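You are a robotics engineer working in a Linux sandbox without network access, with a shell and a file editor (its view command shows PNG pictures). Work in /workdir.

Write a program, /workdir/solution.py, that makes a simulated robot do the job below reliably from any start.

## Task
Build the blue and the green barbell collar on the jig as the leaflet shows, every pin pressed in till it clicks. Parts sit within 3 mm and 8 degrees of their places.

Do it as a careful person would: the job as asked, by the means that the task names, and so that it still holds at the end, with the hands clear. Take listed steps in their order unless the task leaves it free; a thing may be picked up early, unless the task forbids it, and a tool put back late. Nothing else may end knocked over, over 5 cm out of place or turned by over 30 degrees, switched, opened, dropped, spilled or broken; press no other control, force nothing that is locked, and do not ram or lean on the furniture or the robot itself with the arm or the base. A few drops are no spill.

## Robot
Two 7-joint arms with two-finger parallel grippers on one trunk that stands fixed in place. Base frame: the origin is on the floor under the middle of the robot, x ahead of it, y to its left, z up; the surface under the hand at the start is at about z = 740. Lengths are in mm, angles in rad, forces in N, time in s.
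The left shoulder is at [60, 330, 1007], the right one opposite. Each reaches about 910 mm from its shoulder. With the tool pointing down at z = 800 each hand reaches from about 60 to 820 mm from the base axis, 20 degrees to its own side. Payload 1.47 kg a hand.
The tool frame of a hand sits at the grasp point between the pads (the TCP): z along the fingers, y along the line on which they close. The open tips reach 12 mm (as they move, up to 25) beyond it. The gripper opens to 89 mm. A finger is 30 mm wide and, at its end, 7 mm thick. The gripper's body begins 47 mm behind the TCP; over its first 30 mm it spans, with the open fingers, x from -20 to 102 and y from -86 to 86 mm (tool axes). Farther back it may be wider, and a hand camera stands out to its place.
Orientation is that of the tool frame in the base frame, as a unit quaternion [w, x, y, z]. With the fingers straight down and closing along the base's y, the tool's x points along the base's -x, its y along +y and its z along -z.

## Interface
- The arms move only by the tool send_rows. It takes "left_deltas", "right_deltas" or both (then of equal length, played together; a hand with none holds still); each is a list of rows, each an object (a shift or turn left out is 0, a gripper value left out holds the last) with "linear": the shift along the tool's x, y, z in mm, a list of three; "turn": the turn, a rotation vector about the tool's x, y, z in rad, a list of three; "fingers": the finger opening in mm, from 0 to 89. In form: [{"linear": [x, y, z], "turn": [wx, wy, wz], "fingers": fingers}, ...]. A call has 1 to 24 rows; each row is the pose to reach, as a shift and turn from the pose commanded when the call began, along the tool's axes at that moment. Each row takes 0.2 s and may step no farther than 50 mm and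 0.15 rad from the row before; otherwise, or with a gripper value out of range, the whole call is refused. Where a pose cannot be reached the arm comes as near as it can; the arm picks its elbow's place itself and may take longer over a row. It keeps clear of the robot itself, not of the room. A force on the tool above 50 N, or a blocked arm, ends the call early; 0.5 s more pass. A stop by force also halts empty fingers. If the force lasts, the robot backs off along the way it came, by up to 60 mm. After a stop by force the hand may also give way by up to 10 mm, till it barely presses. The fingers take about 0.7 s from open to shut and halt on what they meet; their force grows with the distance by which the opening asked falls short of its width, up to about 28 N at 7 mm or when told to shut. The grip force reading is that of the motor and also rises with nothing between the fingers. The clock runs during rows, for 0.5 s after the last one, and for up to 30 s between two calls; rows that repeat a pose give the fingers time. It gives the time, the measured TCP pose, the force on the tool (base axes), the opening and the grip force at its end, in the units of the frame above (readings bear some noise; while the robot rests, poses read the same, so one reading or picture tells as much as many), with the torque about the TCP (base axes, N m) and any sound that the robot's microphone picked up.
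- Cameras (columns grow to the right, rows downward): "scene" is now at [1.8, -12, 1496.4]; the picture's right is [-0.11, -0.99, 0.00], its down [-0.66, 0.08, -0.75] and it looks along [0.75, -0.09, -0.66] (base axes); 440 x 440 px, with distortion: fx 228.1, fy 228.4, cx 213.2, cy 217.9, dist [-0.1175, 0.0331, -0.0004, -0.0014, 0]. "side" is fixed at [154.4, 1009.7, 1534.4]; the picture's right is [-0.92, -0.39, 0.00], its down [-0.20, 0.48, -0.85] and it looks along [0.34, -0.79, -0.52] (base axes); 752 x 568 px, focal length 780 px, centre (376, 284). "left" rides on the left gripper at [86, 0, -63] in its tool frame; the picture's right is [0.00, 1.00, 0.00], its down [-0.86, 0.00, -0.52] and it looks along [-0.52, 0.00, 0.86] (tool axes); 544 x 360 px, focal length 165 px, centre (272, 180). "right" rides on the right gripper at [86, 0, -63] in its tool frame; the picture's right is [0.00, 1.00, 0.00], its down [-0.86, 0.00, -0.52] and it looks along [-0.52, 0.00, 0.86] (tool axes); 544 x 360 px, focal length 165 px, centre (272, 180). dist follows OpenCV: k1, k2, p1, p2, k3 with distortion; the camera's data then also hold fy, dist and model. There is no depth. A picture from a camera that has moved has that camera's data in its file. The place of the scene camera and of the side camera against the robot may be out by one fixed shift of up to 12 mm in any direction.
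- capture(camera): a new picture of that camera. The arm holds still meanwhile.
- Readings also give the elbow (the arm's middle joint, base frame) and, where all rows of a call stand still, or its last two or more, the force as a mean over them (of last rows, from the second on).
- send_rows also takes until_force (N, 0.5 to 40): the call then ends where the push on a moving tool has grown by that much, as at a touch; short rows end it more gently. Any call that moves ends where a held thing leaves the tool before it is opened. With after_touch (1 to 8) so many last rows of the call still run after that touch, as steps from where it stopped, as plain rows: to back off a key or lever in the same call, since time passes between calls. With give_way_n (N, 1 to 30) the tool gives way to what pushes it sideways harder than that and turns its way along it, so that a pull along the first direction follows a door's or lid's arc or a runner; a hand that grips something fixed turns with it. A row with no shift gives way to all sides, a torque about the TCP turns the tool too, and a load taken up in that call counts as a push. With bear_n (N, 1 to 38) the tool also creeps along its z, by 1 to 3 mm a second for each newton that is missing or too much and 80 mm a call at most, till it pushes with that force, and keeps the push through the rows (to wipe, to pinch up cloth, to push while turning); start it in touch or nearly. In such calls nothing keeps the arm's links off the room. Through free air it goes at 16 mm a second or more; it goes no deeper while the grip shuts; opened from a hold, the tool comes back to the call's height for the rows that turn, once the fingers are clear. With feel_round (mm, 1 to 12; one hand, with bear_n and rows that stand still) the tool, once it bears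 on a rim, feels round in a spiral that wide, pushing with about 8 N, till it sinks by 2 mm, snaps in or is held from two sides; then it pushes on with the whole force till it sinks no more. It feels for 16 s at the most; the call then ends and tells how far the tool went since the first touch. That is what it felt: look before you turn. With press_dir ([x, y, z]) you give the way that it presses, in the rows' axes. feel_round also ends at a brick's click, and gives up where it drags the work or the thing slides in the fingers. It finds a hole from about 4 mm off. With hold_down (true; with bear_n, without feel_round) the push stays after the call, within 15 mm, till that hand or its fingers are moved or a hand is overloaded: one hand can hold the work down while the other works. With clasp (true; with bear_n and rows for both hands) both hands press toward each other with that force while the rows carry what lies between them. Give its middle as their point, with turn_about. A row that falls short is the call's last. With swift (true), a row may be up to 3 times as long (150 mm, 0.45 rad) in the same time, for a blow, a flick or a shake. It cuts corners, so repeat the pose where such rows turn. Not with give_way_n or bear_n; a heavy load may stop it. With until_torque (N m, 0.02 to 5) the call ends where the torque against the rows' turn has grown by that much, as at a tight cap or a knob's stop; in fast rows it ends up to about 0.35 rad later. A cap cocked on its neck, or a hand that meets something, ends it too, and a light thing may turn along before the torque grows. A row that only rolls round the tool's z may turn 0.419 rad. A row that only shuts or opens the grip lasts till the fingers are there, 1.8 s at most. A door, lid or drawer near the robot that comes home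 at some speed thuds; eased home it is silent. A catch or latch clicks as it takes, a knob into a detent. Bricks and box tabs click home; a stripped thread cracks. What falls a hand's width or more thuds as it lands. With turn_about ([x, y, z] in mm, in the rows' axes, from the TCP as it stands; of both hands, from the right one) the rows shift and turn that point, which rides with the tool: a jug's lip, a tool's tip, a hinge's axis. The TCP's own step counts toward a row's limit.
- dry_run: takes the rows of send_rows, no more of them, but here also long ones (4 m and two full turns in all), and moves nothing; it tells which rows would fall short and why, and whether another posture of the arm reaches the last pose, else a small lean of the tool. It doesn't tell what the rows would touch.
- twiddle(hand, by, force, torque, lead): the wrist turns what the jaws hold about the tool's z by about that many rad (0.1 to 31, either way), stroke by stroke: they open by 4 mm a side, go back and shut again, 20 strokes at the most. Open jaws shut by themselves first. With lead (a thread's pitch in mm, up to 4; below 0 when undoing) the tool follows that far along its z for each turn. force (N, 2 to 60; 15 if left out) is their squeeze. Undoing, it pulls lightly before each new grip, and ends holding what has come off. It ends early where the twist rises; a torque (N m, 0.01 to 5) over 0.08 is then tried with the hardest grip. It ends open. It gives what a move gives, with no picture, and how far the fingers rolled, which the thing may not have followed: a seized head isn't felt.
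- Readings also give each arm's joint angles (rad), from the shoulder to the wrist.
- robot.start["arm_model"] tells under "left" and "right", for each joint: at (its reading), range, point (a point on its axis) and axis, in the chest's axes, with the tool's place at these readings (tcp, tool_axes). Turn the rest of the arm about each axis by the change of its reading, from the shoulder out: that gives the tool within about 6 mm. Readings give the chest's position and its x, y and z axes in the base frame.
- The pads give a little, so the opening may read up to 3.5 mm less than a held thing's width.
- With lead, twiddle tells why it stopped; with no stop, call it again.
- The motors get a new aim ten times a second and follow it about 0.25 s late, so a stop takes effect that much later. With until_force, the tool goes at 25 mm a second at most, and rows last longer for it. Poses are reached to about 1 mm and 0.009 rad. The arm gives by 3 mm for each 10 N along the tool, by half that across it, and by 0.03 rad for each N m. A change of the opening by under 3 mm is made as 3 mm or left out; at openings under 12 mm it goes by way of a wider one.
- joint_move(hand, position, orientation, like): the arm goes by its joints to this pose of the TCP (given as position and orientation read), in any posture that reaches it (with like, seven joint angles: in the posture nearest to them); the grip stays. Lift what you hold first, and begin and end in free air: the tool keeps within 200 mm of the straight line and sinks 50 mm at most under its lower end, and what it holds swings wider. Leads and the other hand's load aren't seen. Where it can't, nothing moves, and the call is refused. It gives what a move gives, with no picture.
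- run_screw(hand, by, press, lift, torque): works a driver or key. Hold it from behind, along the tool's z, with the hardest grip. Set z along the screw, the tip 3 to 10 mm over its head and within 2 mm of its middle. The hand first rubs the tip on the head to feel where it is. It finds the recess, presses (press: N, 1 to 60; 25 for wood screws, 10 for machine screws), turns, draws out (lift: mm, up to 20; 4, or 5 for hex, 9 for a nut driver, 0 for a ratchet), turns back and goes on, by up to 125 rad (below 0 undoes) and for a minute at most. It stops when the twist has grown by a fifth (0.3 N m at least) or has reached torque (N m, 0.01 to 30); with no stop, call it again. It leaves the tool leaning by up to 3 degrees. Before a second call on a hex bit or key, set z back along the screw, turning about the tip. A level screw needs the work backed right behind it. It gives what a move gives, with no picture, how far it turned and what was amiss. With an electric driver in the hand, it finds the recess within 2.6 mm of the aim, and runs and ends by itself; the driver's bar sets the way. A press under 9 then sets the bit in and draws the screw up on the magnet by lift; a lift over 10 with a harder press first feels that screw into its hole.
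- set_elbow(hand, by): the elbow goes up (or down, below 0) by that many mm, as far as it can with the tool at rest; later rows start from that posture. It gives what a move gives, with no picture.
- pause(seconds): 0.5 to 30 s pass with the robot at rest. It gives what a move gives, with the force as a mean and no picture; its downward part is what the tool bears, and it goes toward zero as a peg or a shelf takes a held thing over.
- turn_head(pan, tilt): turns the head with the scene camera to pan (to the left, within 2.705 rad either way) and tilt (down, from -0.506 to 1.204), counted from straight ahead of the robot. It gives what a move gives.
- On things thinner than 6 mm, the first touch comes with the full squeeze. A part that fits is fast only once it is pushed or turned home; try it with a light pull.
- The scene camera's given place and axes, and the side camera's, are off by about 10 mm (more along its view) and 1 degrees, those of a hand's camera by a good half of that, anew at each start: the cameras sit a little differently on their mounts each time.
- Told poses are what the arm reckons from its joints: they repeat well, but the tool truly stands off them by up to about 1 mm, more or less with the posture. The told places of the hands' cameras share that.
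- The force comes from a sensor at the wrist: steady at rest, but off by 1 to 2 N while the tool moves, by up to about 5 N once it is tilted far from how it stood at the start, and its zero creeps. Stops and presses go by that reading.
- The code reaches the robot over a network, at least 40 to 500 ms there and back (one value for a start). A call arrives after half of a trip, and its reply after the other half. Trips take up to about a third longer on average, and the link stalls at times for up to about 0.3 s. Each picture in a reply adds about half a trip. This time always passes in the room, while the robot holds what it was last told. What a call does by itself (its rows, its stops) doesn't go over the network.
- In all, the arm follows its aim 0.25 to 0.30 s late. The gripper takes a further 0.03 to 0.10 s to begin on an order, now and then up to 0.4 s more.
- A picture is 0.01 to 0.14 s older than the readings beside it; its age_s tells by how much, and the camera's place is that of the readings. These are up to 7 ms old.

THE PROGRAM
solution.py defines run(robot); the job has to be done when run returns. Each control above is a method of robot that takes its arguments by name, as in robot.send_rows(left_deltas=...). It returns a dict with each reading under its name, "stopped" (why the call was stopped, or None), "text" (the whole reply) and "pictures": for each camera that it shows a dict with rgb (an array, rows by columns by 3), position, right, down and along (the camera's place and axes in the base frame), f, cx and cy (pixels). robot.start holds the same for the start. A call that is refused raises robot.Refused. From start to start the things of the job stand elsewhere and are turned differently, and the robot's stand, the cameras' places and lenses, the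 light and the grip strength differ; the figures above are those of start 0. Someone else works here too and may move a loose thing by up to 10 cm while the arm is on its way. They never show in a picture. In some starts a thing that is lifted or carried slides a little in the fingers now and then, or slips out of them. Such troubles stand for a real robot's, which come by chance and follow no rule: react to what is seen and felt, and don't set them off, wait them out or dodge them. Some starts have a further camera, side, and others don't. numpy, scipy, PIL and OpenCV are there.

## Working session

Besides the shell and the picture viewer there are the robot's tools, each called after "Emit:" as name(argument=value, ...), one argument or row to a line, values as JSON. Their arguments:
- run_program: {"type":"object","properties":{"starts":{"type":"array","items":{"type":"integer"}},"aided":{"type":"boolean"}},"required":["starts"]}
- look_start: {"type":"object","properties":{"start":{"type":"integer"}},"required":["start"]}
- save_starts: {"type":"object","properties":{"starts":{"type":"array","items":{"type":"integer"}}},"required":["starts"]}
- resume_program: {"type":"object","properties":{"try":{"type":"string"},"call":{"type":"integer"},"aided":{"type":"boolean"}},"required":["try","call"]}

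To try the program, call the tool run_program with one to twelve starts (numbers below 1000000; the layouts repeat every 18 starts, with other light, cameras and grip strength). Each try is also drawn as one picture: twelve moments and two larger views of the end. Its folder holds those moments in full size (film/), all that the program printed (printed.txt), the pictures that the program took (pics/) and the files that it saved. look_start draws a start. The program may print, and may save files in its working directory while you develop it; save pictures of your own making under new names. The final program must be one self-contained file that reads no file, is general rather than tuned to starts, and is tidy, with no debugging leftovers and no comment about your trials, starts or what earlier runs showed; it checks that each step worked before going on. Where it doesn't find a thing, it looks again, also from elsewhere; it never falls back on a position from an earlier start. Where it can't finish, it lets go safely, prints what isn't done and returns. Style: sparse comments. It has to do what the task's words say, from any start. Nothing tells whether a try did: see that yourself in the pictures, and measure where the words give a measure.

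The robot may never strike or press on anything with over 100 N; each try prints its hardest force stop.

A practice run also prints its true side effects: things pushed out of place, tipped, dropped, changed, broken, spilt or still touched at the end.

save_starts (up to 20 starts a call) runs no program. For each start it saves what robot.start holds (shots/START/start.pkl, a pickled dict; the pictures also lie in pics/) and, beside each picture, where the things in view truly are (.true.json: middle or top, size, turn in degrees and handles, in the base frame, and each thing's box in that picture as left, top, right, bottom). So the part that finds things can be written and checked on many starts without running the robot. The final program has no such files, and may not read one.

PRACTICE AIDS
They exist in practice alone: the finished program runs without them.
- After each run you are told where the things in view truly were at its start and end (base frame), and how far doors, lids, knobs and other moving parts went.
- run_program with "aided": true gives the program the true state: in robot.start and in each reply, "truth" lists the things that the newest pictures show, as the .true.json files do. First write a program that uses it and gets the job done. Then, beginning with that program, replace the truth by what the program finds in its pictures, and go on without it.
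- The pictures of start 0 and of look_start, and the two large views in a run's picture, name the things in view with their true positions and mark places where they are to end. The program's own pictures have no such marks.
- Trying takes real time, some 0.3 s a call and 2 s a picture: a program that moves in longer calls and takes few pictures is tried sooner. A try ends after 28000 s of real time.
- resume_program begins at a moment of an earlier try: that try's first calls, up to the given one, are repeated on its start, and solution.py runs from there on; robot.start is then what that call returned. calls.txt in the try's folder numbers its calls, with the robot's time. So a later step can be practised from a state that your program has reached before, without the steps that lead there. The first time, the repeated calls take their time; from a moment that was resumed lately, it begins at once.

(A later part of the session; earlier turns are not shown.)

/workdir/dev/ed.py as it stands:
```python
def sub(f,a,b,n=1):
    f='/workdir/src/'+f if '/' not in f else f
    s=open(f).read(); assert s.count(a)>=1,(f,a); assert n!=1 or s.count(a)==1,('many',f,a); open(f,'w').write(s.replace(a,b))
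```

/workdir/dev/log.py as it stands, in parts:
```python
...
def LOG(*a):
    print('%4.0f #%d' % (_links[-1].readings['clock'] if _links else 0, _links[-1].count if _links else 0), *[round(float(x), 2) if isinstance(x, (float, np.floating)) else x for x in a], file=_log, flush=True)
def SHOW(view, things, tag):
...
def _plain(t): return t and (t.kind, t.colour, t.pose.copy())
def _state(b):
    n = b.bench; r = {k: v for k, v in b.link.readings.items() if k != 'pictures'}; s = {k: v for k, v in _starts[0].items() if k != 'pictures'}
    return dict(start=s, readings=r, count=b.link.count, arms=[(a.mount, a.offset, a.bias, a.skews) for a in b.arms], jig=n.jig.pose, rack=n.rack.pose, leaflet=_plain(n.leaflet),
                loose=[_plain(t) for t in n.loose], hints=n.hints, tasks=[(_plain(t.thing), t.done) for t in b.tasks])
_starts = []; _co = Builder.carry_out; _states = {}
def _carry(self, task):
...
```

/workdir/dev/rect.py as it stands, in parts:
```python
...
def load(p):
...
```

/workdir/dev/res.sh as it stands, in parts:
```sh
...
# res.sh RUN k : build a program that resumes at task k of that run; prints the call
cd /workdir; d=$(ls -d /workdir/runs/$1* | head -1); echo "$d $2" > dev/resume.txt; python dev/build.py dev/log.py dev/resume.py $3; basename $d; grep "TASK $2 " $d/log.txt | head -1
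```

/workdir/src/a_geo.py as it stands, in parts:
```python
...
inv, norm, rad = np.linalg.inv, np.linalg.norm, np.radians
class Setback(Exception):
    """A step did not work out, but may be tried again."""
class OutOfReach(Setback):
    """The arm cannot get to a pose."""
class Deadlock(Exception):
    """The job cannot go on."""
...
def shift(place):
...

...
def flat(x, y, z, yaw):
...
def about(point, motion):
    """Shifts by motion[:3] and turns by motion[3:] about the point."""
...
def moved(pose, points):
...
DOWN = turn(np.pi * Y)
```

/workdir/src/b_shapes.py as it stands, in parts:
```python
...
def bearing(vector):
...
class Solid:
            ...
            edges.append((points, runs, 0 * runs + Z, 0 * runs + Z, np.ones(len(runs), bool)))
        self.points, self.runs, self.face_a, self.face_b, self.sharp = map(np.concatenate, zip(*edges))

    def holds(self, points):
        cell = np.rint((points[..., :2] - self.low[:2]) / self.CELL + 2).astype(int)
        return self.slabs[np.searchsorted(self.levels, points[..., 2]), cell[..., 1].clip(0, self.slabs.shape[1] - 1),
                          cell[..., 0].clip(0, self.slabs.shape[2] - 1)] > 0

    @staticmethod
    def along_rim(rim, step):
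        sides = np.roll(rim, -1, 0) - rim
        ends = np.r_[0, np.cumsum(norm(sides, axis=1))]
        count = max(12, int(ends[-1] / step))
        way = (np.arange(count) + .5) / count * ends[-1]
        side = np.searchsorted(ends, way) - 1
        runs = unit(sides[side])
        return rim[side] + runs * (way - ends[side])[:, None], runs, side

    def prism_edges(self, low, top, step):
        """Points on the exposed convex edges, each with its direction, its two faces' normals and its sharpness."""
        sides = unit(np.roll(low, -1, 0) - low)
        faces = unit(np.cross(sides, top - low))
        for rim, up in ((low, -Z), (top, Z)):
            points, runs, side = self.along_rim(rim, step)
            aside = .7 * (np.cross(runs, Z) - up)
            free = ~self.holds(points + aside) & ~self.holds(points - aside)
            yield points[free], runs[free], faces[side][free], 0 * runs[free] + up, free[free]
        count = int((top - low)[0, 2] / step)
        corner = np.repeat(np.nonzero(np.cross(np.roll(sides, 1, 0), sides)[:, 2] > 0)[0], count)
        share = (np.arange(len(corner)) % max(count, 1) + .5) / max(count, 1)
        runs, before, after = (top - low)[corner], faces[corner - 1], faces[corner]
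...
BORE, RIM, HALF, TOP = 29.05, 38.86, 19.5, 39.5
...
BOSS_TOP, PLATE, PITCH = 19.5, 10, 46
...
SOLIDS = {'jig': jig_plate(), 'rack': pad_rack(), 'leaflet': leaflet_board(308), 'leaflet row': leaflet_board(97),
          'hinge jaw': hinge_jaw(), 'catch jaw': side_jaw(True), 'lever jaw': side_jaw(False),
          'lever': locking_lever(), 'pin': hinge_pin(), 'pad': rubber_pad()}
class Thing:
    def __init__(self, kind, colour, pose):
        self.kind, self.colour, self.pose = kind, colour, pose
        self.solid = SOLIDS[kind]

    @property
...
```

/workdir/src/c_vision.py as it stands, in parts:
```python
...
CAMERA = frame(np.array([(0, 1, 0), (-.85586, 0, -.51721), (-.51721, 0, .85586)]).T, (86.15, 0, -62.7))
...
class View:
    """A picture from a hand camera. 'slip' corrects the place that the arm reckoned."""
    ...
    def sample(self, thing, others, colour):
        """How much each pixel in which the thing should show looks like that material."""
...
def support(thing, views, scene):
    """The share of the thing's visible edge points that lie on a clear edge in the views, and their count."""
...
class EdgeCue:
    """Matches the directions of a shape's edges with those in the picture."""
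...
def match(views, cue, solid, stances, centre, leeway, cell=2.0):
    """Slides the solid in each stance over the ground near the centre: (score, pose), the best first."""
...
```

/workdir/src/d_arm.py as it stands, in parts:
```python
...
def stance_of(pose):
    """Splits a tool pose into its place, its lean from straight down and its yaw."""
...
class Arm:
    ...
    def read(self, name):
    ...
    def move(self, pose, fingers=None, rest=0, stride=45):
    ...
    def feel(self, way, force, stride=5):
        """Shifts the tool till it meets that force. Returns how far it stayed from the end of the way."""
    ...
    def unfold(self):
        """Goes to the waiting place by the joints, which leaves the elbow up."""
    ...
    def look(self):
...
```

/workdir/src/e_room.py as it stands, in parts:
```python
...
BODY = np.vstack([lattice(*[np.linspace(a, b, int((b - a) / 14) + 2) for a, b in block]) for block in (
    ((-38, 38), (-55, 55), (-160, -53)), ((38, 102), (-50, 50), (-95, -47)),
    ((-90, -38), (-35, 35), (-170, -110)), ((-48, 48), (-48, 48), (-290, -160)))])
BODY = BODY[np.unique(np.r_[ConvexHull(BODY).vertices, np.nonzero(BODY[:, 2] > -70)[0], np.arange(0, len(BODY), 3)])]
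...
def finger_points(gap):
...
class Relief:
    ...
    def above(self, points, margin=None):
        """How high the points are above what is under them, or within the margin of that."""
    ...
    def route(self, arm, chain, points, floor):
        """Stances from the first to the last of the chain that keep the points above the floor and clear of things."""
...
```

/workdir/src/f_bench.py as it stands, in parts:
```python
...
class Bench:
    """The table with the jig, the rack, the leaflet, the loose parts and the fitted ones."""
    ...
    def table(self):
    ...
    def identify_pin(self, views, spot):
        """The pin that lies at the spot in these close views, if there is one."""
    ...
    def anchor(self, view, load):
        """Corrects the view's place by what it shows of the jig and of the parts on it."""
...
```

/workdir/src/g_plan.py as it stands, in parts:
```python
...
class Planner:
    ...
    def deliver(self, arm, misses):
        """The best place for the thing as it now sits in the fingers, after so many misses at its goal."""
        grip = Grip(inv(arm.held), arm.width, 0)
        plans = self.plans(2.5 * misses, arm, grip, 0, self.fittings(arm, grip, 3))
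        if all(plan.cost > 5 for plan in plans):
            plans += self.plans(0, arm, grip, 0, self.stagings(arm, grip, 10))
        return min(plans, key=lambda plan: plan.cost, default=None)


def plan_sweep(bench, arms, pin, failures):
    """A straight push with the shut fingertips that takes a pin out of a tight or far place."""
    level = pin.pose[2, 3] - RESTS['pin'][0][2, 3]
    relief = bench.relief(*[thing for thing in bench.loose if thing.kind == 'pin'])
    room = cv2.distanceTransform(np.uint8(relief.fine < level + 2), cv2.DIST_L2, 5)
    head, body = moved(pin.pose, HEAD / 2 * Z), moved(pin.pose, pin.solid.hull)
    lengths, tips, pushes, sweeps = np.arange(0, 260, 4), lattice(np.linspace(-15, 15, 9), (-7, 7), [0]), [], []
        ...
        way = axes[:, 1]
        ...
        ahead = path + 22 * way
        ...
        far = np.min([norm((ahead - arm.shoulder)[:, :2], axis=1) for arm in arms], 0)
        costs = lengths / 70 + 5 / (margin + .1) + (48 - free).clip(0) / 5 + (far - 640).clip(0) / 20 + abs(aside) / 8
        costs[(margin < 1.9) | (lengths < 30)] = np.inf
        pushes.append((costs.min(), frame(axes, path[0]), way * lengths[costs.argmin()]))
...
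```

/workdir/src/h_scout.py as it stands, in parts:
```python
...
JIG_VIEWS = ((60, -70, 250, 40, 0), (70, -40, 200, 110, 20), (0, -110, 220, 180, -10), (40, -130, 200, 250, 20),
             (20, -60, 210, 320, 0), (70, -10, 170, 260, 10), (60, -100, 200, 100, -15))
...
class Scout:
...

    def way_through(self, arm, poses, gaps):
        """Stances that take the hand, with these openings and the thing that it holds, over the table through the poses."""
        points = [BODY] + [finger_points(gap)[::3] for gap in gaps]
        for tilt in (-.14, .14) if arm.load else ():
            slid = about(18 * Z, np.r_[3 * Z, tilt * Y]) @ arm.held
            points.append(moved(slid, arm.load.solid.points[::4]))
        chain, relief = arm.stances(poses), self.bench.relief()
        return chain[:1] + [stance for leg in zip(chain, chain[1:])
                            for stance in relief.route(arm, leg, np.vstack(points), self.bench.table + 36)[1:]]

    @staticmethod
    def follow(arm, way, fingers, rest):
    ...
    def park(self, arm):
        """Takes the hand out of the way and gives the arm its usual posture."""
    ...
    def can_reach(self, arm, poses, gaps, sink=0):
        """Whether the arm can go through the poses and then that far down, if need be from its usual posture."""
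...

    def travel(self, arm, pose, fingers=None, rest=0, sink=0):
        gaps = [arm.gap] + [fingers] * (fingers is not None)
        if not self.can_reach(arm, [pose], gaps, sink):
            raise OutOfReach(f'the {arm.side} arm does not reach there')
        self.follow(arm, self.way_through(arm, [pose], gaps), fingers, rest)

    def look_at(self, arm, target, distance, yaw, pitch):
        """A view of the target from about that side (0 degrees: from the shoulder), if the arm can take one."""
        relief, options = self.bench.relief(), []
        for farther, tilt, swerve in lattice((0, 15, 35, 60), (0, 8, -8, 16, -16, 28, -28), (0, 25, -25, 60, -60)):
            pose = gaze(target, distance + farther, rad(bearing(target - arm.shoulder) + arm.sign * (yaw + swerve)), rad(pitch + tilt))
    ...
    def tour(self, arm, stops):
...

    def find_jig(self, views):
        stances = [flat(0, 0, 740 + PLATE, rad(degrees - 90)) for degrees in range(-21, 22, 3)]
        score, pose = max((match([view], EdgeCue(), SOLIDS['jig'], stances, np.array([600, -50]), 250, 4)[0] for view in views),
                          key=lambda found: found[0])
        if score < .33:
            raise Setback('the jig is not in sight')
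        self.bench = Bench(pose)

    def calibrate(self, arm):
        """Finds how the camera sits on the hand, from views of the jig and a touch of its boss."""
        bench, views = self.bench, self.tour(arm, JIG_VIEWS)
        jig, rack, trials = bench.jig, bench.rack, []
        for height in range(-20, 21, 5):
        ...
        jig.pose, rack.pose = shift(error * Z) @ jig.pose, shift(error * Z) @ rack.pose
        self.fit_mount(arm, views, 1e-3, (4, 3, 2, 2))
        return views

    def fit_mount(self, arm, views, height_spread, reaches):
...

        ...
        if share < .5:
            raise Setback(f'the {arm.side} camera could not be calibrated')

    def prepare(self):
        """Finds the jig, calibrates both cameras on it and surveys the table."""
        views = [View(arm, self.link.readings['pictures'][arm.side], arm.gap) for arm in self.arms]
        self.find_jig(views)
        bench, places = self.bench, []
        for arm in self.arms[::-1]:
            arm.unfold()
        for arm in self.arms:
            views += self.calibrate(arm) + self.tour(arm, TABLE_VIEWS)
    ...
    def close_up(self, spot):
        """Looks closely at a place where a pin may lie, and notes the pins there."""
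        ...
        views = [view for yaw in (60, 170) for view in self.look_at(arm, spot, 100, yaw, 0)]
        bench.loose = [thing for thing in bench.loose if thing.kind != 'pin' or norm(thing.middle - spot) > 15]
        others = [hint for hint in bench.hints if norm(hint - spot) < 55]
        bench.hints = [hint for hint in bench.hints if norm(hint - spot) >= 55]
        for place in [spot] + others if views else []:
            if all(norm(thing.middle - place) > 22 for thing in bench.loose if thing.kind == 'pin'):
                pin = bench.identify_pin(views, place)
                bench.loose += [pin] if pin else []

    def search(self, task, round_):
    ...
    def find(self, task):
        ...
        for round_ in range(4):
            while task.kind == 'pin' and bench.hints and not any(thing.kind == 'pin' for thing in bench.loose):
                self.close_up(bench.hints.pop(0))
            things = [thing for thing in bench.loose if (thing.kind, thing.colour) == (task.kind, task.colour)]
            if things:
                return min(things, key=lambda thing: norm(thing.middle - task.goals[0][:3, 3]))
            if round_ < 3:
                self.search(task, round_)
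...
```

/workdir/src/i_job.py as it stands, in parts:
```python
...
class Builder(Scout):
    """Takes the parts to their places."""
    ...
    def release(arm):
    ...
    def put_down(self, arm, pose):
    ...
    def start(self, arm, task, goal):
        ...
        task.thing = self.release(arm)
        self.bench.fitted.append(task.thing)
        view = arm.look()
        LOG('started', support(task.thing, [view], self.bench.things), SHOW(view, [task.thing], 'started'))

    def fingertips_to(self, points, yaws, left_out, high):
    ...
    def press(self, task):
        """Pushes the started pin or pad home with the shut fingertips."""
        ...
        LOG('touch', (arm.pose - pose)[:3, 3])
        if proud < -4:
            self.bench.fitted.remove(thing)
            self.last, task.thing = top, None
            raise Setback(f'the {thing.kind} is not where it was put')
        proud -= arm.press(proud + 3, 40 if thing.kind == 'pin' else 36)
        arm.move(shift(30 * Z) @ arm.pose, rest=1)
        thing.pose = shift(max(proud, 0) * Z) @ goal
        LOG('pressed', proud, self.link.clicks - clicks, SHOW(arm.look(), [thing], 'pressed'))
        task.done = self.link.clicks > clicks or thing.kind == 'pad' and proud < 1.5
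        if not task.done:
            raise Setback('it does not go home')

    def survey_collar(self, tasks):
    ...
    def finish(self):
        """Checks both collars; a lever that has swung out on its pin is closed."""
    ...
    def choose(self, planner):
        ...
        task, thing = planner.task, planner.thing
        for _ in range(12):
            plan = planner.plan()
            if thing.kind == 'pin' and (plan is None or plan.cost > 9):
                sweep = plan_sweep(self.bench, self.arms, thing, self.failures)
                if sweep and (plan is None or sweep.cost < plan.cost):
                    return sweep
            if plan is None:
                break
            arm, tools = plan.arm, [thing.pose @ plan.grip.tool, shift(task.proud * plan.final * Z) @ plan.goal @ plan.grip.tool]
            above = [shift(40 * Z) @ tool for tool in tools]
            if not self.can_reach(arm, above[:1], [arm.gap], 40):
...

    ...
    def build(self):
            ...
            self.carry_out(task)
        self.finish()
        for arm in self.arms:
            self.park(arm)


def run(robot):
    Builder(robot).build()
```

```bash
cd /workdir && python - <<'EOF'
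exec(open('/workdir/dev/ed.py').read())
sub('h_scout.py','''    def way_through(self, arm, poses, gaps):
        """Stances that take the hand, with these openings and the thing that it holds, over the table through the poses."""
        points = [BODY] + [finger_points(gap)[::3] for gap in gaps]
        for tilt in (-.14, .14) if arm.load else ():
            slid = about(18 * Z, np.r_[3 * Z, tilt * Y]) @ arm.held
            points.append(moved(slid, arm.load.solid.points[::4]))
        chain, relief = arm.stances(poses), self.bench.relief()
        return chain[:1] + [stance for leg in zip(chain, chain[1:])
                            for stance in relief.route(arm, leg, np.vstack(points), self.bench.table + 36)[1:]]
''','''    @staticmethod
    def outline(arm, gaps):
        """Points on the hand with these openings, and on the thing that it holds, which may slide a little."""
        points = [BODY] + [finger_points(gap)[::3] for gap in gaps]
        for tilt in (-.14, .14) if arm.load else ():
            slid = about(18 * Z, np.r_[3 * Z, tilt * Y]) @ arm.held
            points.append(moved(slid, arm.load.solid.points[::4]))
        return np.vstack(points)

    def way_through(self, arm, poses, gaps):
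        """Stances that take the hand over the table through the poses."""
        chain, relief, points = arm.stances(poses), self.bench.relief(), self.outline(arm, gaps)
        return chain[:1] + [stance for leg in zip(chain, chain[1:])
                            for stance in relief.route(arm, leg, points, self.bench.table + 36)[1:]]
''')
sub('h_scout.py','''    def travel(self, arm, pose, fingers=None, rest=0, sink=0):
        gaps = [arm.gap] + [fingers] * (fingers is not None)
        if not self.can_reach(arm, [pose], gaps, sink):
            raise OutOfReach(f'the {arm.side} arm does not reach there')
        self.follow(arm, self.way_through(arm, [pose], gaps), fingers, rest)
''','''    def travel(self, arm, pose, fingers=None, rest=0, sink=0):
        """Takes the hand to the pose; where that lies among things, it feels its way down."""
        gaps = [arm.gap] + [fingers] * (fingers is not None)
        if not self.can_reach(arm, [pose], gaps, sink):
            raise OutOfReach(f'the {arm.side} arm does not reach there')
        depth = max(0, 3 - self.bench.relief().above(moved(pose, self.outline(arm, gaps[-1:]))))
        self.follow(arm, self.way_through(arm, [shift(depth * Z) @ pose], gaps), fingers, rest)
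        if depth and arm.run(arm.stances([pose]), rest=rest, stride=5, until_force=5):
            raise Setback('the hand met something')
''')
sub('h_scout.py','''    def find_jig(self, views):
        stances = [flat(0, 0, 740 + PLATE, rad(degrees - 90)) for degrees in range(-21, 22, 3)]
        score, pose = max((match([view], EdgeCue(), SOLIDS['jig'], stances, np.array([600, -50]), 250, 4)[0] for view in views),
                          key=lambda found: found[0])
        if score < .33:
            raise Setback('the jig is not in sight')
        self.bench = Bench(pose)

    def calibrate(self, arm):
        """Finds how the camera sits on the hand, from views of the jig and a touch of its boss."""
        bench, views = self.bench, self.tour(arm, JIG_VIEWS)
''','''    def find_jig(self):
        """Finds the jig in the first pictures, or else in others from high above the table. Returns the first views."""
        views = [View(arm, self.link.readings['pictures'][arm.side], arm.gap) for arm in self.arms]
        for arm in self.arms[::-1]:
            arm.unfold()
        stances = [flat(0, 0, 740 + PLATE, rad(degrees - 90)) for degrees in range(-21, 22, 3)]
        for arm, yaw in [*itertools.product(self.arms, (60, 150)), (None, None)]:
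            found = [match([view], EdgeCue(), SOLIDS['jig'], stances, np.array([600, -50]), 250, 4)[0] for view in views]
            score, pose = max(found, key=lambda guess: guess[0])
            LOG('jig', score)
            if score > .33:
                self.bench = Bench(pose)
                return views[:2]
            if arm:
                arm.move(flat(440, arm.sign * 90, 1040, rad(arm.sign * yaw)) @ DOWN, rest=2)
                views.append(arm.look())
                arm.move(arm.waiting)
        raise Deadlock('the jig is nowhere to be seen')

    def calibrate(self, arm):
        for swerve in (0, 25, -25):
            jig, rack = self.bench.jig.pose, self.bench.rack.pose
            views = self.tour(arm, [(x, y, distance, yaw + swerve, pitch) for x, y, distance, yaw, pitch in JIG_VIEWS])
            with contextlib.suppress(Setback):
                if len(views) > 3:
                    self.find_mount(arm, views)
                    return views
            arm.mount, self.bench.jig.pose, self.bench.rack.pose = CAMERA, jig, rack
        raise Deadlock(f'the {arm.side} camera could not be calibrated')

    def find_mount(self, arm, views):
        """Finds how the camera sits on the hand, from views of the jig and a touch of its boss."""
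        bench = self.bench
''')
sub('h_scout.py','''        self.fit_mount(arm, views, 1e-3, (4, 3, 2, 2))
        return views
''','''        self.fit_mount(arm, views, 1e-3, (4, 3, 2, 2))
''')
sub('h_scout.py','''            raise Setback(f'the {arm.side} camera could not be calibrated')

    def prepare(self):
        """Finds the jig, calibrates both cameras on it and surveys the table."""
        views = [View(arm, self.link.readings['pictures'][arm.side], arm.gap) for arm in self.arms]
        self.find_jig(views)
        bench, places = self.bench, []
        for arm in self.arms[::-1]:
            arm.unfold()
''','''            raise Setback('the views do not fit the jig')

    def prepare(self):
        """Finds the jig, calibrates both cameras on it and surveys the table."""
        views = self.find_jig()
        bench, places = self.bench, []
''')
sub('h_scout.py','''        bench.loose = [thing for thing in bench.loose if thing.kind != 'pin' or norm(thing.middle - spot) > 15]
        others = [hint for hint in bench.hints if norm(hint - spot) < 55]
        bench.hints = [hint for hint in bench.hints if norm(hint - spot) >= 55]
        for place in [spot] + others if views else []:
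            if all(norm(thing.middle - place) > 22 for thing in bench.loose if thing.kind == 'pin'):
                pin = bench.identify_pin(views, place)
                bench.loose += [pin] if pin else []
''','''        bench.loose = [thing for thing in bench.loose if thing.kind != 'pin' or norm(thing.middle - spot) > 40]
        bench.hints = [hint for hint in bench.hints if norm(hint - spot) >= 30]
        for _ in range(3 * bool(views)):
            pin = bench.identify_pin(views, spot)
            if pin is None:
                break
            pin.rough = norm(pin.middle - spot) > 18
            bench.loose.append(pin)
''')
sub('h_scout.py','''            while task.kind == 'pin' and bench.hints and not any(thing.kind == 'pin' for thing in bench.loose):
                self.close_up(bench.hints.pop(0))
            things = [thing for thing in bench.loose if (thing.kind, thing.colour) == (task.kind, task.colour)]
            if things:
                return min(things, key=lambda thing: norm(thing.middle - task.goals[0][:3, 3]))
''','''            for _ in range(12):
                things = [thing for thing in bench.loose if (thing.kind, thing.colour) == (task.kind, task.colour)]
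                thing = min(things, key=lambda thing: norm(thing.middle - task.goals[0][:3, 3]) + 999 * thing.rough, default=None)
                if thing and not thing.rough:
                    return thing
                if thing:
                    self.close_up(thing.middle)
                elif task.kind == 'pin' and bench.hints:
                    self.close_up(bench.hints.pop(0))
''')
sub('b_shapes.py','''        self.solid = SOLIDS[kind]
''','''        self.solid, self.rough = SOLIDS[kind], False
''')
sub('g_plan.py','''(margin < 1.9)''','''(margin < 2.9)''')
sub('g_plan.py','''5 / (margin + .1)''','''8 / (margin + .1)''')
sub('i_job.py','''        self.bench.fitted.append(task.thing)
        view = arm.look()
        LOG('started', support(task.thing, [view], self.bench.things), SHOW(view, [task.thing], 'started'))
''','''        self.bench.fitted.append(task.thing)
''')
sub('i_job.py','''        if proud < -4:
            self.bench.fitted.remove(thing)
            self.last, task.thing = top, None
            raise Setback(f'the {thing.kind} is not where it was put')
        proud -= arm.press(proud + 3, 40 if thing.kind == 'pin' else 36)
        arm.move(shift(30 * Z) @ arm.pose, rest=1)
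        thing.pose = shift(max(proud, 0) * Z) @ goal
        LOG('pressed', proud, self.link.clicks - clicks, SHOW(arm.look(), [thing], 'pressed'))
        task.done = self.link.clicks > clicks or thing.kind == 'pad' and proud < 1.5
        if not task.done:
            raise Setback('it does not go home')
''','''        there = proud > -4
        if there and (thing.kind == 'pin' or proud > 0):
            proud -= arm.press(proud + 3, 40 if thing.kind == 'pin' or proud > 1.5 else 12)
        arm.move(shift(30 * Z) @ arm.pose)
        thing.pose = shift(max(proud, 0) * Z) @ goal
        LOG('pressed', proud, self.link.clicks - clicks)
        if not there or thing.kind == 'pad' and not self.pad_shows(arm, task):
            self.bench.fitted.remove(thing)
            self.last, task.thing = top, None
            raise Setback(f'the {thing.kind} is not where it was put')
        task.done = self.link.clicks > clicks or thing.kind == 'pad' and proud < 1.5
        if not task.done:
            raise Setback('it does not go home')

    def pad_shows(self, arm, task):
        """Whether the pad covers the jaw's inside, as seen from across the collar."""
        target = moved(task.goals[0], np.array([0, -48, TOP]))
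        yaw = arm.sign * (np.degrees(stance_of(arm.pose)[5]) - bearing(target - arm.shoulder))
        views = self.look_at(arm, target, 110, yaw, 0)
        if not views:
            raise Setback('the pad cannot be seen')
        self.bench.anchor(views[0], [])
        wall = views[0].sample(task.thing, self.bench.things, task.base.colour)
        LOG('pad shows', wall.mean(), len(wall), SHOW(views[0], [task.thing], 'pad'))
        return wall.sum() < .7 * len(wall)
''')
sub('i_job.py','''        self.finish()
        for arm in self.arms:
            self.park(arm)


def run(robot):
    Builder(robot).build()
''','''        self.finish()

    def withdraw(self):
        """Sets down whatever is still held, and takes both hands clear."""
        for arm in self.arms if self.bench else []:
            with contextlib.suppress(Setback):
                plan = arm.holds and self.planner.deliver(arm, np.inf)
                if plan:
                    self.put_down(arm, plan.goal)
            with contextlib.suppress(Setback):
                if arm.holds:
                    arm.feel((self.bench.table - arm.pose[2, 3]) * Z, 3)
                    self.release(arm)
            with contextlib.suppress(Setback):
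                self.park(arm)


def run(robot):
    builder = Builder(robot)
    try:
        builder.build()
    except (Setback, Deadlock) as trouble:
        LOG(traceback.format_exc())
        left = ', '.join(task.name for task in builder.tasks if not task.done) or 'the check of both collars'
        print(f'Stopped: {trouble}. Not done: {left if builder.tasks else "everything"}.')
    builder.withdraw()
''')
sub('g_plan.py','''        if all(plan.cost > 5 for plan in plans):''','''        if all(plan.cost > 5 for plan in plans):''')
sub('dev/log.py',"loose=[_plain(t) for t in n.loose]","loose=[_plain(t) for t in n.loose if not t.rough]")
sub('dev/log.py',"hints=n.hints,","hints=[t.middle for t in n.loose if t.rough] + n.hints,")
sub('dev/log.py',"_co = Builder.carry_out;","print = lambda *a: (LOG('PRINT', *a), __import__('builtins').print(str(a[0])[:90])); _co = Builder.carry_out;")
sub('dev/log.py',"    print('%4.0f #%d'","    __import__('builtins').print('%4.0f #%d'")
EOF
grep -n "def plans" -A3 src/g_plan.py; python dev/build.py dev/log.py; cp -r src bak/src_019
```

```text
186:    def plans(self, cost, arm, grip, opening, deliveries):
187-        return [Plan(cost + more + shunned(arm, pose @ grip.tool, self.failures), arm, grip, opening, pose, final)
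188-                for more, pose, final in deliveries if cost + more < np.inf]
189-
1961 lines
```

Emit:
run_program(
  starts=[0,1,2,3,4,5,6,7,8,9],
)

```text
start 0: the program ran to its end; ended at 1392 s after 1050 calls; force stops 0; side effects: none; picture: runs/019_start0/film.png
truly, at the start (base frame, mm): hinge jaw middle [818.0, 207.0, 760.0], turned 21.0 degrees; catch jaw middle [693.0, 207.0, 760.0], turned -18.0 degrees; lever jaw middle [698.0, 326.0, 760.0], turned 49.0 degrees; locking lever middle [558.0, 187.0, 750.0], turned -180.0 degrees; rubber pad middle [487.0, 112.0, 760.0], turned 0.0 degrees; rubber pad middle [487.0, 66.0, 760.0], turned 0.0 degrees; rubber pad middle [487.0, 20.0, 760.0], turned 0.0 degrees; hinge jaw middle [642.0, -250.0, 760.0], turned -105.0 degrees; catch jaw middle [804.0, -348.0, 760.0], turned 36.0 degrees; lever jaw middle [535.0, -384.0, 760.0], turned 61.0 degrees; locking lever middle [452.0, -265.0, 750.0], turned -88.0 degrees; rubber pad middle [487.0, -26.0, 760.0], turned 0.0 degrees; rubber pad middle [487.0, -72.0, 760.0], turned 0.0 degrees; rubber pad middle [487.0, -118.0, 760.0], turned 0.0 degrees; hinge pin middle [819.0, 336.0, 745.0], turned -69.0 degrees; hinge pin middle [441.0, -53.0, 745.0], turned 131.0 degrees
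truly, at the end (base frame, mm): hinge jaw middle [701.0, 67.0, 770.0], turned -90.0 degrees; catch jaw middle [663.0, 91.0, 770.0], turned -90.0 degrees; lever jaw middle [663.0, 44.0, 770.0], turned -90.0 degrees; locking lever middle [639.0, 85.0, 780.0], turned -89.0 degrees; rubber pad middle [487.0, 112.0, 760.0], turned 0.0 degrees; rubber pad middle [487.0, 66.0, 760.0], turned 0.0 degrees; rubber pad middle [487.0, 20.0, 760.0], turned 0.0 degrees; hinge jaw middle [701.0, -73.0, 770.0], turned -90.0 degrees; catch jaw middle [663.0, -49.0, 770.0], turned -90.0 degrees; lever jaw middle [663.0, -96.0, 770.0], turned -90.0 degrees; locking lever middle [639.0, -54.0, 780.0], turned -90.0 degrees; rubber pad middle [487.0, -26.0, 760.0], turned 0.0 degrees; rubber pad middle [487.0, -72.0, 760.0], turned 0.0 degrees; rubber pad middle [487.0, -118.0, 760.0], turned 0.0 degrees; hinge pin middle [696.0, 31.0, 779.0], turned 90.0 degrees; hinge pin middle [629.0, 51.0, 779.0], turned 121.0 degrees
Stopped: no grip reaches its part. Not done: pin of the green lever jaw, pad of the blue h

start 1: the program ran to its end; ended at 808 s after 618 calls; force stops 0; side effects: none; picture: runs/019_start1/film.png
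truly, at the start (base frame, mm): hinge jaw middle [715.0, 119.0, 760.0], turned 76.0 degrees; catch jaw middle [623.0, 103.0, 760.0], turned -127.0 degrees; lever jaw middle [492.0, 144.0, 760.0], turned -30.0 degrees; locking lever middle [541.0, 250.0, 750.0], turned 0.0 degrees; rubber pad middle [487.0, 12.0, 760.0], turned 0.0 degrees; rubber pad middle [487.0, -34.0, 760.0], turned 0.0 degrees; rubber pad middle [487.0, -80.0, 760.0], turned 0.0 degrees; hinge jaw middle [565.0, -367.0, 760.0], turned -144.0 degrees; catch jaw middle [795.0, -462.0, 760.0], turned -147.0 degrees; lever jaw middle [750.0, -347.0, 760.0], turned 55.0 degrees; locking lever middle [615.0, -461.0, 750.0], turned -177.0 degrees; rubber pad middle [487.0, -126.0, 760.0], turned 0.0 degrees; rubber pad middle [487.0, -172.0, 760.0], turned 0.0 degrees; rubber pad middle [487.0, -218.0, 760.0], turned 0.0 degrees; hinge pin middle [670.0, -260.0, 745.0], turned 40.0 degrees; hinge pin middle [687.0, 244.0, 745.0], turned 78.0 degrees
truly, at the end (base frame, mm): hinge jaw middle [700.0, -33.0, 770.0], turned -90.0 degrees; catch jaw middle [663.0, -9.0, 770.0], turned -90.0 degrees; lever jaw middle [663.0, -56.0, 770.0], turned -90.0 degrees; locking lever middle [640.0, -15.0, 780.0], turned -89.0 degrees; rubber pad middle [487.0, 12.0, 760.0], turned 0.0 degrees; rubber pad middle [487.0, -34.0, 760.0], turned 0.0 degrees; rubber pad middle [487.0, -80.0, 760.0], turned 0.0 degrees; hinge jaw middle [701.0, -172.0, 770.0], turned -90.0 degrees; catch jaw middle [663.0, -149.0, 770.0], turned -90.0 degrees; lever jaw middle [662.0, -196.0, 770.0], turned -90.0 degrees; locking lever middle [639.0, -155.0, 780.0], turned -90.0 degrees; rubber pad middle [487.0, -126.0, 760.0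], turned 0.0 degrees; rubber pad middle [487.0, -172.0, 760.0], turned 0.0 degrees; rubber pad middle [487.0, -218.0, 760.0], turned 0.0 degrees; hinge pin middle [670.0, -260.0, 745.0], turned 40.0 degrees; hinge pin middle [630.0, -50.0, 779.0], turned -155.0 degrees
Stopped: it went wrong too often. Not done: pin of the blue catch jaw, pin of the blue lev

start 2: the program ran to its end; ended at 695 s after 504 calls; force stops 0; side effects: none; picture: runs/019_start2/film.png
truly, at the start (base frame, mm): hinge jaw middle [616.0, 287.0, 760.0], turned -101.0 degrees; catch jaw middle [454.0, 421.0, 760.0], turned -178.0 degrees; lever jaw middle [736.0, 409.0, 760.0], turned 135.0 degrees; locking lever middle [527.0, 283.0, 750.0], turned 173.0 degrees; rubber pad middle [437.0, 162.0, 760.0], turned 0.0 degrees; rubber pad middle [437.0, 116.0, 760.0], turned 0.0 degrees; rubber pad middle [437.0, 70.0, 760.0], turned 0.0 degrees; hinge jaw middle [487.0, -225.0, 760.0], turned -23.0 degrees; catch jaw middle [626.0, -295.0, 760.0], turned -133.0 degrees; lever jaw middle [731.0, -242.0, 760.0], turned 163.0 degrees; locking lever middle [432.0, -136.0, 750.0], turned 156.0 degrees; rubber pad middle [437.0, 24.0, 760.0], turned 0.0 degrees; rubber pad middle [437.0, -22.0, 760.0], turned 0.0 degrees; rubber pad middle [437.0, -68.0, 760.0], turned 0.0 degrees; hinge pin middle [596.0, 396.0, 745.0], turned -169.0 degrees; hinge pin middle [430.0, 276.0, 745.0], turned 133.0 degrees
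truly, at the end (base frame, mm): hinge jaw middle [651.0, 117.0, 770.0], turned -90.0 degrees; catch jaw middle [613.0, 140.0, 770.0], turned -90.0 degrees; lever jaw middle [613.0, 93.0, 770.0], turned -90.0 degrees; locking lever middle [564.0, 300.0, 758.0], turned 100.0 degrees; rubber pad middle [437.0, 162.0, 760.0], turned 0.0 degrees; rubber pad middle [437.0, 116.0, 760.0], turned 0.0 degrees; rubber pad middle [437.0, 70.0, 760.0], turned 0.0 degrees; hinge jaw middle [651.0, -22.0, 770.0], turned -90.0 degrees; catch jaw middle [612.0, 1.0, 770.0], turned -90.0 degrees; lever jaw middle [613.0, -46.0, 770.0], turned -90.0 degrees; locking lever middle [588.0, 134.0, 780.0], turned -90.0 degrees; rubber pad middle [437.0, 24.0, 760.0], turned 0.0 degrees; rubber pad middle [437.0, -22.0, 760.0], turned 0.0 degrees; rubber pad middle [437.0, -68.0, 760.0], turned 0.0 degrees; hinge pin middle [596.0, 396.0, 745.0], turned -169.0 degrees; hinge pin middle [430.0, 276.0, 745.0], turned 133.0 degrees
Stopped: no grip reaches its part. Not done: lever of the green collar, pin of the blue le

start 3: the program ran to its end; ended at 4475 s after 2832 calls; force stops 0; side effects: none; picture: runs/019_start3/film.png
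truly, at the start (base frame, mm): hinge jaw middle [653.0, 56.0, 760.0], turned 76.0 degrees; catch jaw middle [528.0, 224.0, 760.0], turned 1.0 degrees; lever jaw middle [631.0, 309.0, 760.0], turned 67.0 degrees; locking lever middle [631.0, 188.0, 750.0], turned -91.0 degrees; rubber pad middle [387.0, 112.0, 760.0], turned 0.0 degrees; rubber pad middle [387.0, 66.0, 760.0], turned 0.0 degrees; rubber pad middle [387.0, 20.0, 760.0], turned 0.0 degrees; hinge jaw middle [385.0, -173.0, 760.0], turned 167.0 degrees; catch jaw middle [575.0, -188.0, 760.0], turned 60.0 degrees; lever jaw middle [588.0, -325.0, 760.0], turned 36.0 degrees; locking lever middle [424.0, -365.0, 750.0], turned 88.0 degrees; rubber pad middle [387.0, -26.0, 760.0], turned 0.0 degrees; rubber pad middle [387.0, -72.0, 760.0], turned 0.0 degrees; rubber pad middle [387.0, -118.0, 760.0], turned 0.0 degrees; hinge pin middle [474.0, 86.0, 745.0], turned -70.0 degrees; hinge pin middle [443.0, 250.0, 745.0], turned -4.0 degrees
truly, at the end (base frame, mm): hinge jaw middle [601.0, 67.0, 770.0], turned -90.0 degrees; catch jaw middle [563.0, 91.0, 770.0], turned -90.0 degrees; lever jaw middle [562.0, 44.0, 770.0], turned -90.0 degrees; locking lever middle [540.0, 85.0, 780.0], turned -91.0 degrees; rubber pad middle [562.0, 93.0, 770.0], turned 117.0 degrees; rubber pad middle [604.0, 67.0, 770.0], turned -2.0 degrees; rubber pad middle [561.0, 41.0, 770.0], turned -116.0 degrees; hinge jaw middle [601.0, -72.0, 770.0], turned -90.0 degrees; catch jaw middle [563.0, -49.0, 770.0], turned -90.0 degrees; lever jaw middle [562.0, -96.0, 770.0], turned -89.0 degrees; locking lever middle [539.0, -55.0, 780.0], turned -90.0 degrees; rubber pad middle [463.0, 9.0, 744.0], turned 177.0 degrees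; rubber pad middle [605.0, -72.0, 770.0], turned 0.0 degrees; rubber pad middle [562.0, -47.0, 770.0], turned 117.0 degrees; hinge pin middle [596.0, 31.0, 778.0], turned 96.0 degrees; hinge pin middle [596.0, -109.0, 779.0], turned -174.0 degrees
Stopped: its part is nowhere to be seen. Not done: pad of the green lever jaw.

start 4: the program ran to its end; ended at 515 s after 346 calls; force stops 0; side effects: none; picture: runs/019_start4/film.png
truly, at the start (base frame, mm): hinge jaw middle [639.0, 221.0, 760.0], turned 88.0 degrees; catch jaw middle [471.0, 181.0, 760.0], turned -73.0 degrees; lever jaw middle [636.0, 320.0, 760.0], turned 88.0 degrees; locking lever middle [421.0, 305.0, 750.0], turned 35.0 degrees; rubber pad middle [387.0, 62.0, 760.0], turned 0.0 degrees; rubber pad middle [387.0, 16.0, 760.0], turned 0.0 degrees; rubber pad middle [387.0, -30.0, 760.0], turned 0.0 degrees; hinge jaw middle [657.0, -130.0, 760.0], turned 72.0 degrees; catch jaw middle [604.0, -238.0, 760.0], turned -80.0 degrees; lever jaw middle [468.0, -336.0, 760.0], turned 7.0 degrees; locking lever middle [306.0, -357.0, 750.0], turned 105.0 degrees; rubber pad middle [387.0, -76.0, 760.0], turned 0.0 degrees; rubber pad middle [387.0, -122.0, 760.0], turned 0.0 degrees; rubber pad middle [387.0, -168.0, 760.0], turned 0.0 degrees; hinge pin middle [668.0, -35.0, 745.0], turned -31.0 degrees; hinge pin middle [356.0, 144.0, 745.0], turned -165.0 degrees
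truly, at the end (base frame, mm): hinge jaw middle [601.0, 17.0, 770.0], turned -90.0 degrees; catch jaw middle [563.0, 41.0, 770.0], turned -90.0 degrees; lever jaw middle [562.0, -6.0, 770.0], turned -90.0 degrees; locking lever middle [421.0, 305.0, 750.0], turned 35.0 degrees; rubber pad middle [387.0, 62.0, 760.0], turned 0.0 degrees; rubber pad middle [387.0, 16.0, 760.0], turned 0.0 degrees; rubber pad middle [387.0, -30.0, 760.0], turned 0.0 degrees; hinge jaw middle [601.0, -123.0, 770.0], turned -90.0 degrees; catch jaw middle [562.0, -99.0, 770.0], turned -90.0 degrees; lever jaw middle [498.0, -233.0, 752.0], turned -165.0 degrees; locking lever middle [306.0, -357.0, 750.0], turned 105.0 degrees; rubber pad middle [387.0, -76.0, 760.0], turned 0.0 degrees; rubber pad middle [387.0, -122.0, 760.0], turned 0.0 degrees; rubber pad middle [387.0, -168.0, 760.0], turned 0.0 degrees; hinge pin middle [668.0, -35.0, 745.0], turned -31.0 degrees; hinge pin middle [356.0, 144.0, 745.0], turned -165.0 degrees
Stopped: no grip reaches its part. Not done: lever jaw of the green collar, lever of the b

start 5: the program ran to its end; ended at 1879 s after 1294 calls; force stops 0; side effects: none; picture: runs/019_start5/film.png
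truly, at the start (base frame, mm): hinge jaw middle [441.0, 163.0, 760.0], turned 56.0 degrees; catch jaw middle [711.0, 250.0, 760.0], turned 18.0 degrees; lever jaw middle [572.0, 273.0, 760.0], turned 124.0 degrees; locking lever middle [583.0, 184.0, 750.0], turned -5.0 degrees; rubber pad middle [437.0, 12.0, 760.0], turned 0.0 degrees; rubber pad middle [437.0, -34.0, 760.0], turned 0.0 degrees; rubber pad middle [437.0, -80.0, 760.0], turned 0.0 degrees; hinge jaw middle [705.0, -443.0, 760.0], turned 8.0 degrees; catch jaw middle [614.0, -281.0, 760.0], turned -160.0 degrees; lever jaw middle [419.0, -459.0, 760.0], turned -157.0 degrees; locking lever middle [389.0, -324.0, 750.0], turned -42.0 degrees; rubber pad middle [437.0, -126.0, 760.0], turned 0.0 degrees; rubber pad middle [437.0, -172.0, 760.0], turned 0.0 degrees; rubber pad middle [437.0, -218.0, 760.0], turned 0.0 degrees; hinge pin middle [477.0, -283.0, 745.0], turned -15.0 degrees; hinge pin middle [376.0, 14.0, 745.0], turned -179.0 degrees
truly, at the end (base frame, mm): hinge jaw middle [651.0, -33.0, 770.0], turned -90.0 degrees; catch jaw middle [613.0, -10.0, 770.0], turned -90.0 degrees; lever jaw middle [612.0, -56.0, 770.0], turned -90.0 degrees; locking lever middle [589.0, -15.0, 780.0], turned -90.0 degrees; rubber pad middle [612.0, -7.0, 770.0], turned 116.0 degrees; rubber pad middle [655.0, -33.0, 770.0], turned 0.0 degrees; rubber pad middle [611.0, -59.0, 770.0], turned -117.0 degrees; hinge jaw middle [651.0, -173.0, 770.0], turned -90.0 degrees; catch jaw middle [613.0, -149.0, 770.0], turned -90.0 degrees; lever jaw middle [613.0, -196.0, 770.0], turned -90.0 degrees; locking lever middle [590.0, -155.0, 780.0], turned -90.0 degrees; rubber pad middle [612.0, -146.0, 770.0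], turned 117.0 degrees; rubber pad middle [655.0, -173.0, 770.0], turned 0.0 degrees; rubber pad middle [612.0, -199.0, 770.0], turned -117.0 degrees; hinge pin middle [646.0, 3.0, 778.0], turned 98.0 degrees; hinge pin middle [579.0, -49.0, 778.0], turned -167.0 degrees

start 6: the program ran to its end; ended at 1850 s after 1447 calls; force stops 1, the hardest at 50 N; side effects: none; picture: runs/019_start6/film.png
truly, at the start (base frame, mm): hinge jaw middle [622.0, 275.0, 760.0], turned 44.0 degrees; catch jaw middle [422.0, 205.0, 760.0], turned 83.0 degrees; lever jaw middle [554.0, 175.0, 760.0], turned 67.0 degrees; locking lever middle [332.0, -63.0, 750.0], turned -72.0 degrees; rubber pad middle [387.0, 12.0, 760.0], turned 0.0 degrees; rubber pad middle [387.0, -34.0, 760.0], turned 0.0 degrees; rubber pad middle [387.0, -80.0, 760.0], turned 0.0 degrees; hinge jaw middle [685.0, -412.0, 760.0], turned -114.0 degrees; catch jaw middle [613.0, -303.0, 760.0], turned 103.0 degrees; lever jaw middle [591.0, -454.0, 760.0], turned -48.0 degrees; locking lever middle [473.0, -344.0, 750.0], turned 79.0 degrees; rubber pad middle [387.0, -126.0, 760.0], turned 0.0 degrees; rubber pad middle [387.0, -172.0, 760.0], turned 0.0 degrees; rubber pad middle [387.0, -218.0, 760.0], turned 0.0 degrees; hinge pin middle [525.0, 248.0, 745.0], turned -8.0 degrees; hinge pin middle [591.0, 106.0, 745.0], turned 68.0 degrees
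truly, at the end (base frame, mm): hinge jaw middle [601.0, -33.0, 770.0], turned -90.0 degrees; catch jaw middle [562.0, -10.0, 770.0], turned -90.0 degrees; lever jaw middle [563.0, -57.0, 770.0], turned -90.0 degrees; locking lever middle [539.0, -15.0, 780.0], turned -89.0 degrees; rubber pad middle [561.0, -7.0, 770.0], turned 117.0 degrees; rubber pad middle [605.0, -33.0, 770.0], turned 0.0 degrees; rubber pad middle [562.0, -60.0, 770.0], turned -117.0 degrees; hinge jaw middle [601.0, -173.0, 770.0], turned -90.0 degrees; catch jaw middle [563.0, -149.0, 770.0], turned -90.0 degrees; lever jaw middle [563.0, -197.0, 770.0], turned -90.0 degrees; locking lever middle [540.0, -155.0, 780.0], turned -90.0 degrees; rubber pad middle [562.0, -146.0, 770.0], turned 117.0 degrees; rubber pad middle [605.0, -173.0, 770.0], turned 0.0 degrees; rubber pad middle [562.0, -200.0, 770.0], turned -117.0 degrees; hinge pin middle [596.0, -70.0, 778.0], turned -79.0 degrees; hinge pin middle [596.0, 3.0, 779.0], turned 64.0 degrees

start 7: the program ran to its end; ended at 1264 s after 857 calls; force stops 0; side effects: none; picture: runs/019_start7/film.png
truly, at the start (base frame, mm): hinge jaw middle [682.0, 255.0, 760.0], turned -178.0 degrees; catch jaw middle [678.0, 175.0, 760.0], turned 32.0 degrees; lever jaw middle [746.0, 344.0, 760.0], turned -56.0 degrees; locking lever middle [620.0, 340.0, 750.0], turned 119.0 degrees; rubber pad middle [487.0, 112.0, 760.0], turned 0.0 degrees; rubber pad middle [487.0, 66.0, 760.0], turned 0.0 degrees; rubber pad middle [487.0, 20.0, 760.0], turned 0.0 degrees; hinge jaw middle [673.0, -238.0, 760.0], turned -134.0 degrees; catch jaw middle [798.0, -380.0, 760.0], turned 89.0 degrees; lever jaw middle [575.0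, -164.0, 760.0], turned -168.0 degrees; locking lever middle [600.0, -337.0, 750.0], turned 175.0 degrees; rubber pad middle [487.0, -26.0, 760.0], turned 0.0 degrees; rubber pad middle [487.0, -72.0, 760.0], turned 0.0 degrees; rubber pad middle [487.0, -118.0, 760.0], turned 0.0 degrees; hinge pin middle [831.0, 243.0, 745.0], turned 149.0 degrees; hinge pin middle [715.0, -155.0, 745.0], turned -109.0 degrees
truly, at the end (base frame, mm): hinge jaw middle [701.0, 67.0, 770.0], turned -90.0 degrees; catch jaw middle [662.0, 91.0, 770.0], turned -90.0 degrees; lever jaw middle [663.0, 44.0, 770.0], turned -90.0 degrees; locking lever middle [639.0, 85.0, 780.0], turned -89.0 degrees; rubber pad middle [487.0, 112.0, 760.0], turned 0.0 degrees; rubber pad middle [487.0, 66.0, 760.0], turned 0.0 degrees; rubber pad middle [487.0, 20.0, 760.0], turned 0.0 degrees; hinge jaw middle [701.0, -73.0, 770.0], turned -90.0 degrees; catch jaw middle [663.0, -50.0, 770.0], turned -91.0 degrees; lever jaw middle [663.0, -96.0, 770.0], turned -90.0 degrees; locking lever middle [638.0, -54.0, 780.0], turned -87.0 degrees; rubber pad middle [487.0, -26.0, 760.0], turned 0.0 degrees; rubber pad middle [487.0, -72.0, 760.0], turned 0.0 degrees; rubber pad middle [487.0, -118.0, 760.0], turned 0.0 degrees; hinge pin middle [629.0, -89.0, 778.0], turned 161.0 degrees; hinge pin middle [699.0, -153.0, 745.0], turned -121.0 degrees
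Stopped: no grip reaches its part. Not done: pin of the green catch jaw, pin of the green

start 8: the program ran to its end; ended at 632 s after 366 calls; force stops 0; side effects: none; picture: runs/019_start8/film.png
truly, at the start (base frame, mm): hinge jaw middle [673.0, 180.0, 760.0], turned -46.0 degrees; catch jaw middle [580.0, 103.0, 760.0], turned 27.0 degrees; lever jaw middle [554.0, 219.0, 760.0], turned -69.0 degrees; locking lever middle [448.0, 133.0, 750.0], turned 132.0 degrees; rubber pad middle [387.0, 12.0, 760.0], turned 0.0 degrees; rubber pad middle [387.0, -34.0, 760.0], turned 0.0 degrees; rubber pad middle [387.0, -80.0, 760.0], turned 0.0 degrees; hinge jaw middle [505.0, -299.0, 760.0], turned 52.0 degrees; catch jaw middle [355.0, -435.0, 760.0], turned -7.0 degrees; lever jaw middle [433.0, -421.0, 760.0], turned 164.0 degrees; locking lever middle [370.0, -299.0, 750.0], turned -33.0 degrees; rubber pad middle [387.0, -126.0, 760.0], turned 0.0 degrees; rubber pad middle [387.0, -172.0, 760.0], turned 0.0 degrees; rubber pad middle [387.0, -218.0, 760.0], turned 0.0 degrees; hinge pin middle [493.0, 38.0, 745.0], turned -101.0 degrees; hinge pin middle [665.0, -172.0, 745.0], turned 57.0 degrees
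truly, at the end (base frame, mm): hinge jaw middle [601.0, -32.0, 770.0], turned -90.0 degrees; catch jaw middle [563.0, -9.0, 770.0], turned -90.0 degrees; lever jaw middle [563.0, -56.0, 770.0], turned -90.0 degrees; locking lever middle [448.0, 133.0, 750.0], turned 132.0 degrees; rubber pad middle [387.0, 12.0, 760.0], turned 0.0 degrees; rubber pad middle [387.0, -34.0, 760.0], turned 0.0 degrees; rubber pad middle [387.0, -80.0, 760.0], turned 0.0 degrees; hinge jaw middle [601.0, -173.0, 770.0], turned -90.0 degrees; catch jaw middle [563.0, -149.0, 770.0], turned -91.0 degrees; lever jaw middle [554.0, -394.0, 752.0], turned 52.0 degrees; locking lever middle [370.0, -299.0, 750.0], turned -33.0 degrees; rubber pad middle [387.0, -126.0, 760.0], turned 0.0 degrees; rubber pad middle [387.0, -172.0, 760.0], turned 0.0 degrees; rubber pad middle [387.0, -218.0, 760.0], turned 0.0 degrees; hinge pin middle [493.0, 38.0, 745.0], turned -101.0 degrees; hinge pin middle [665.0, -172.0, 745.0], turned 57.0 degrees
Stopped: no grip reaches its part. Not done: lever jaw of the green collar, lever of the b

start 9: the program ran to its end; ended at 1290 s after 946 calls; force stops 0; side effects: none; picture: runs/019_start9/film.png
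truly, at the start (base frame, mm): hinge jaw middle [577.0, 77.0, 760.0], turned 90.0 degrees; catch jaw middle [478.0, 200.0, 760.0], turned 142.0 degrees; lever jaw middle [677.0, 191.0, 760.0], turned 166.0 degrees; locking lever middle [851.0, 311.0, 750.0], turned 33.0 degrees; rubber pad middle [487.0, 112.0, 760.0], turned 0.0 degrees; rubber pad middle [487.0, 66.0, 760.0], turned 0.0 degrees; rubber pad middle [487.0, 20.0, 760.0], turned 0.0 degrees; hinge jaw middle [689.0, -186.0, 760.0], turned -27.0 degrees; catch jaw middle [588.0, -247.0, 760.0], turned -11.0 degrees; lever jaw middle [575.0, -362.0, 760.0], turned 34.0 degrees; locking lever middle [488.0, -210.0, 750.0], turned 63.0 degrees; rubber pad middle [487.0, -26.0, 760.0], turned 0.0 degrees; rubber pad middle [487.0, -72.0, 760.0], turned 0.0 degrees; rubber pad middle [487.0, -118.0, 760.0], turned 0.0 degrees; hinge pin middle [726.0, 321.0, 745.0], turned -64.0 degrees; hinge pin middle [577.0, -77.0, 745.0], turned 125.0 degrees
truly, at the end (base frame, mm): hinge jaw middle [701.0, 67.0, 770.0], turned -90.0 degrees; catch jaw middle [663.0, 90.0, 770.0], turned -90.0 degrees; lever jaw middle [663.0, 44.0, 770.0], turned -90.0 degrees; locking lever middle [639.0, 85.0, 780.0], turned -89.0 degrees; rubber pad middle [487.0, 112.0, 760.0], turned 0.0 degrees; rubber pad middle [487.0, 66.0, 760.0], turned 0.0 degrees; rubber pad middle [487.0, 20.0, 760.0], turned 0.0 degrees; hinge jaw middle [701.0, -73.0, 770.0], turned -90.0 degrees; catch jaw middle [663.0, -49.0, 770.0], turned -90.0 degrees; lever jaw middle [663.0, -96.0, 770.0], turned -90.0 degrees; locking lever middle [639.0, -54.0, 780.0], turned -90.0 degrees; rubber pad middle [487.0, -26.0, 760.0], turned 0.0 degrees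; rubber pad middle [487.0, -72.0, 760.0], turned 0.0 degrees; rubber pad middle [487.0, -118.0, 760.0], turned 0.0 degrees; hinge pin middle [696.0, 31.0, 778.0], turned 92.0 degrees; hinge pin middle [696.0, 103.0, 778.0], turned 126.0 degrees
Stopped: no grip reaches its part. Not done: pin of the green lever jaw, pad of the blue h
```

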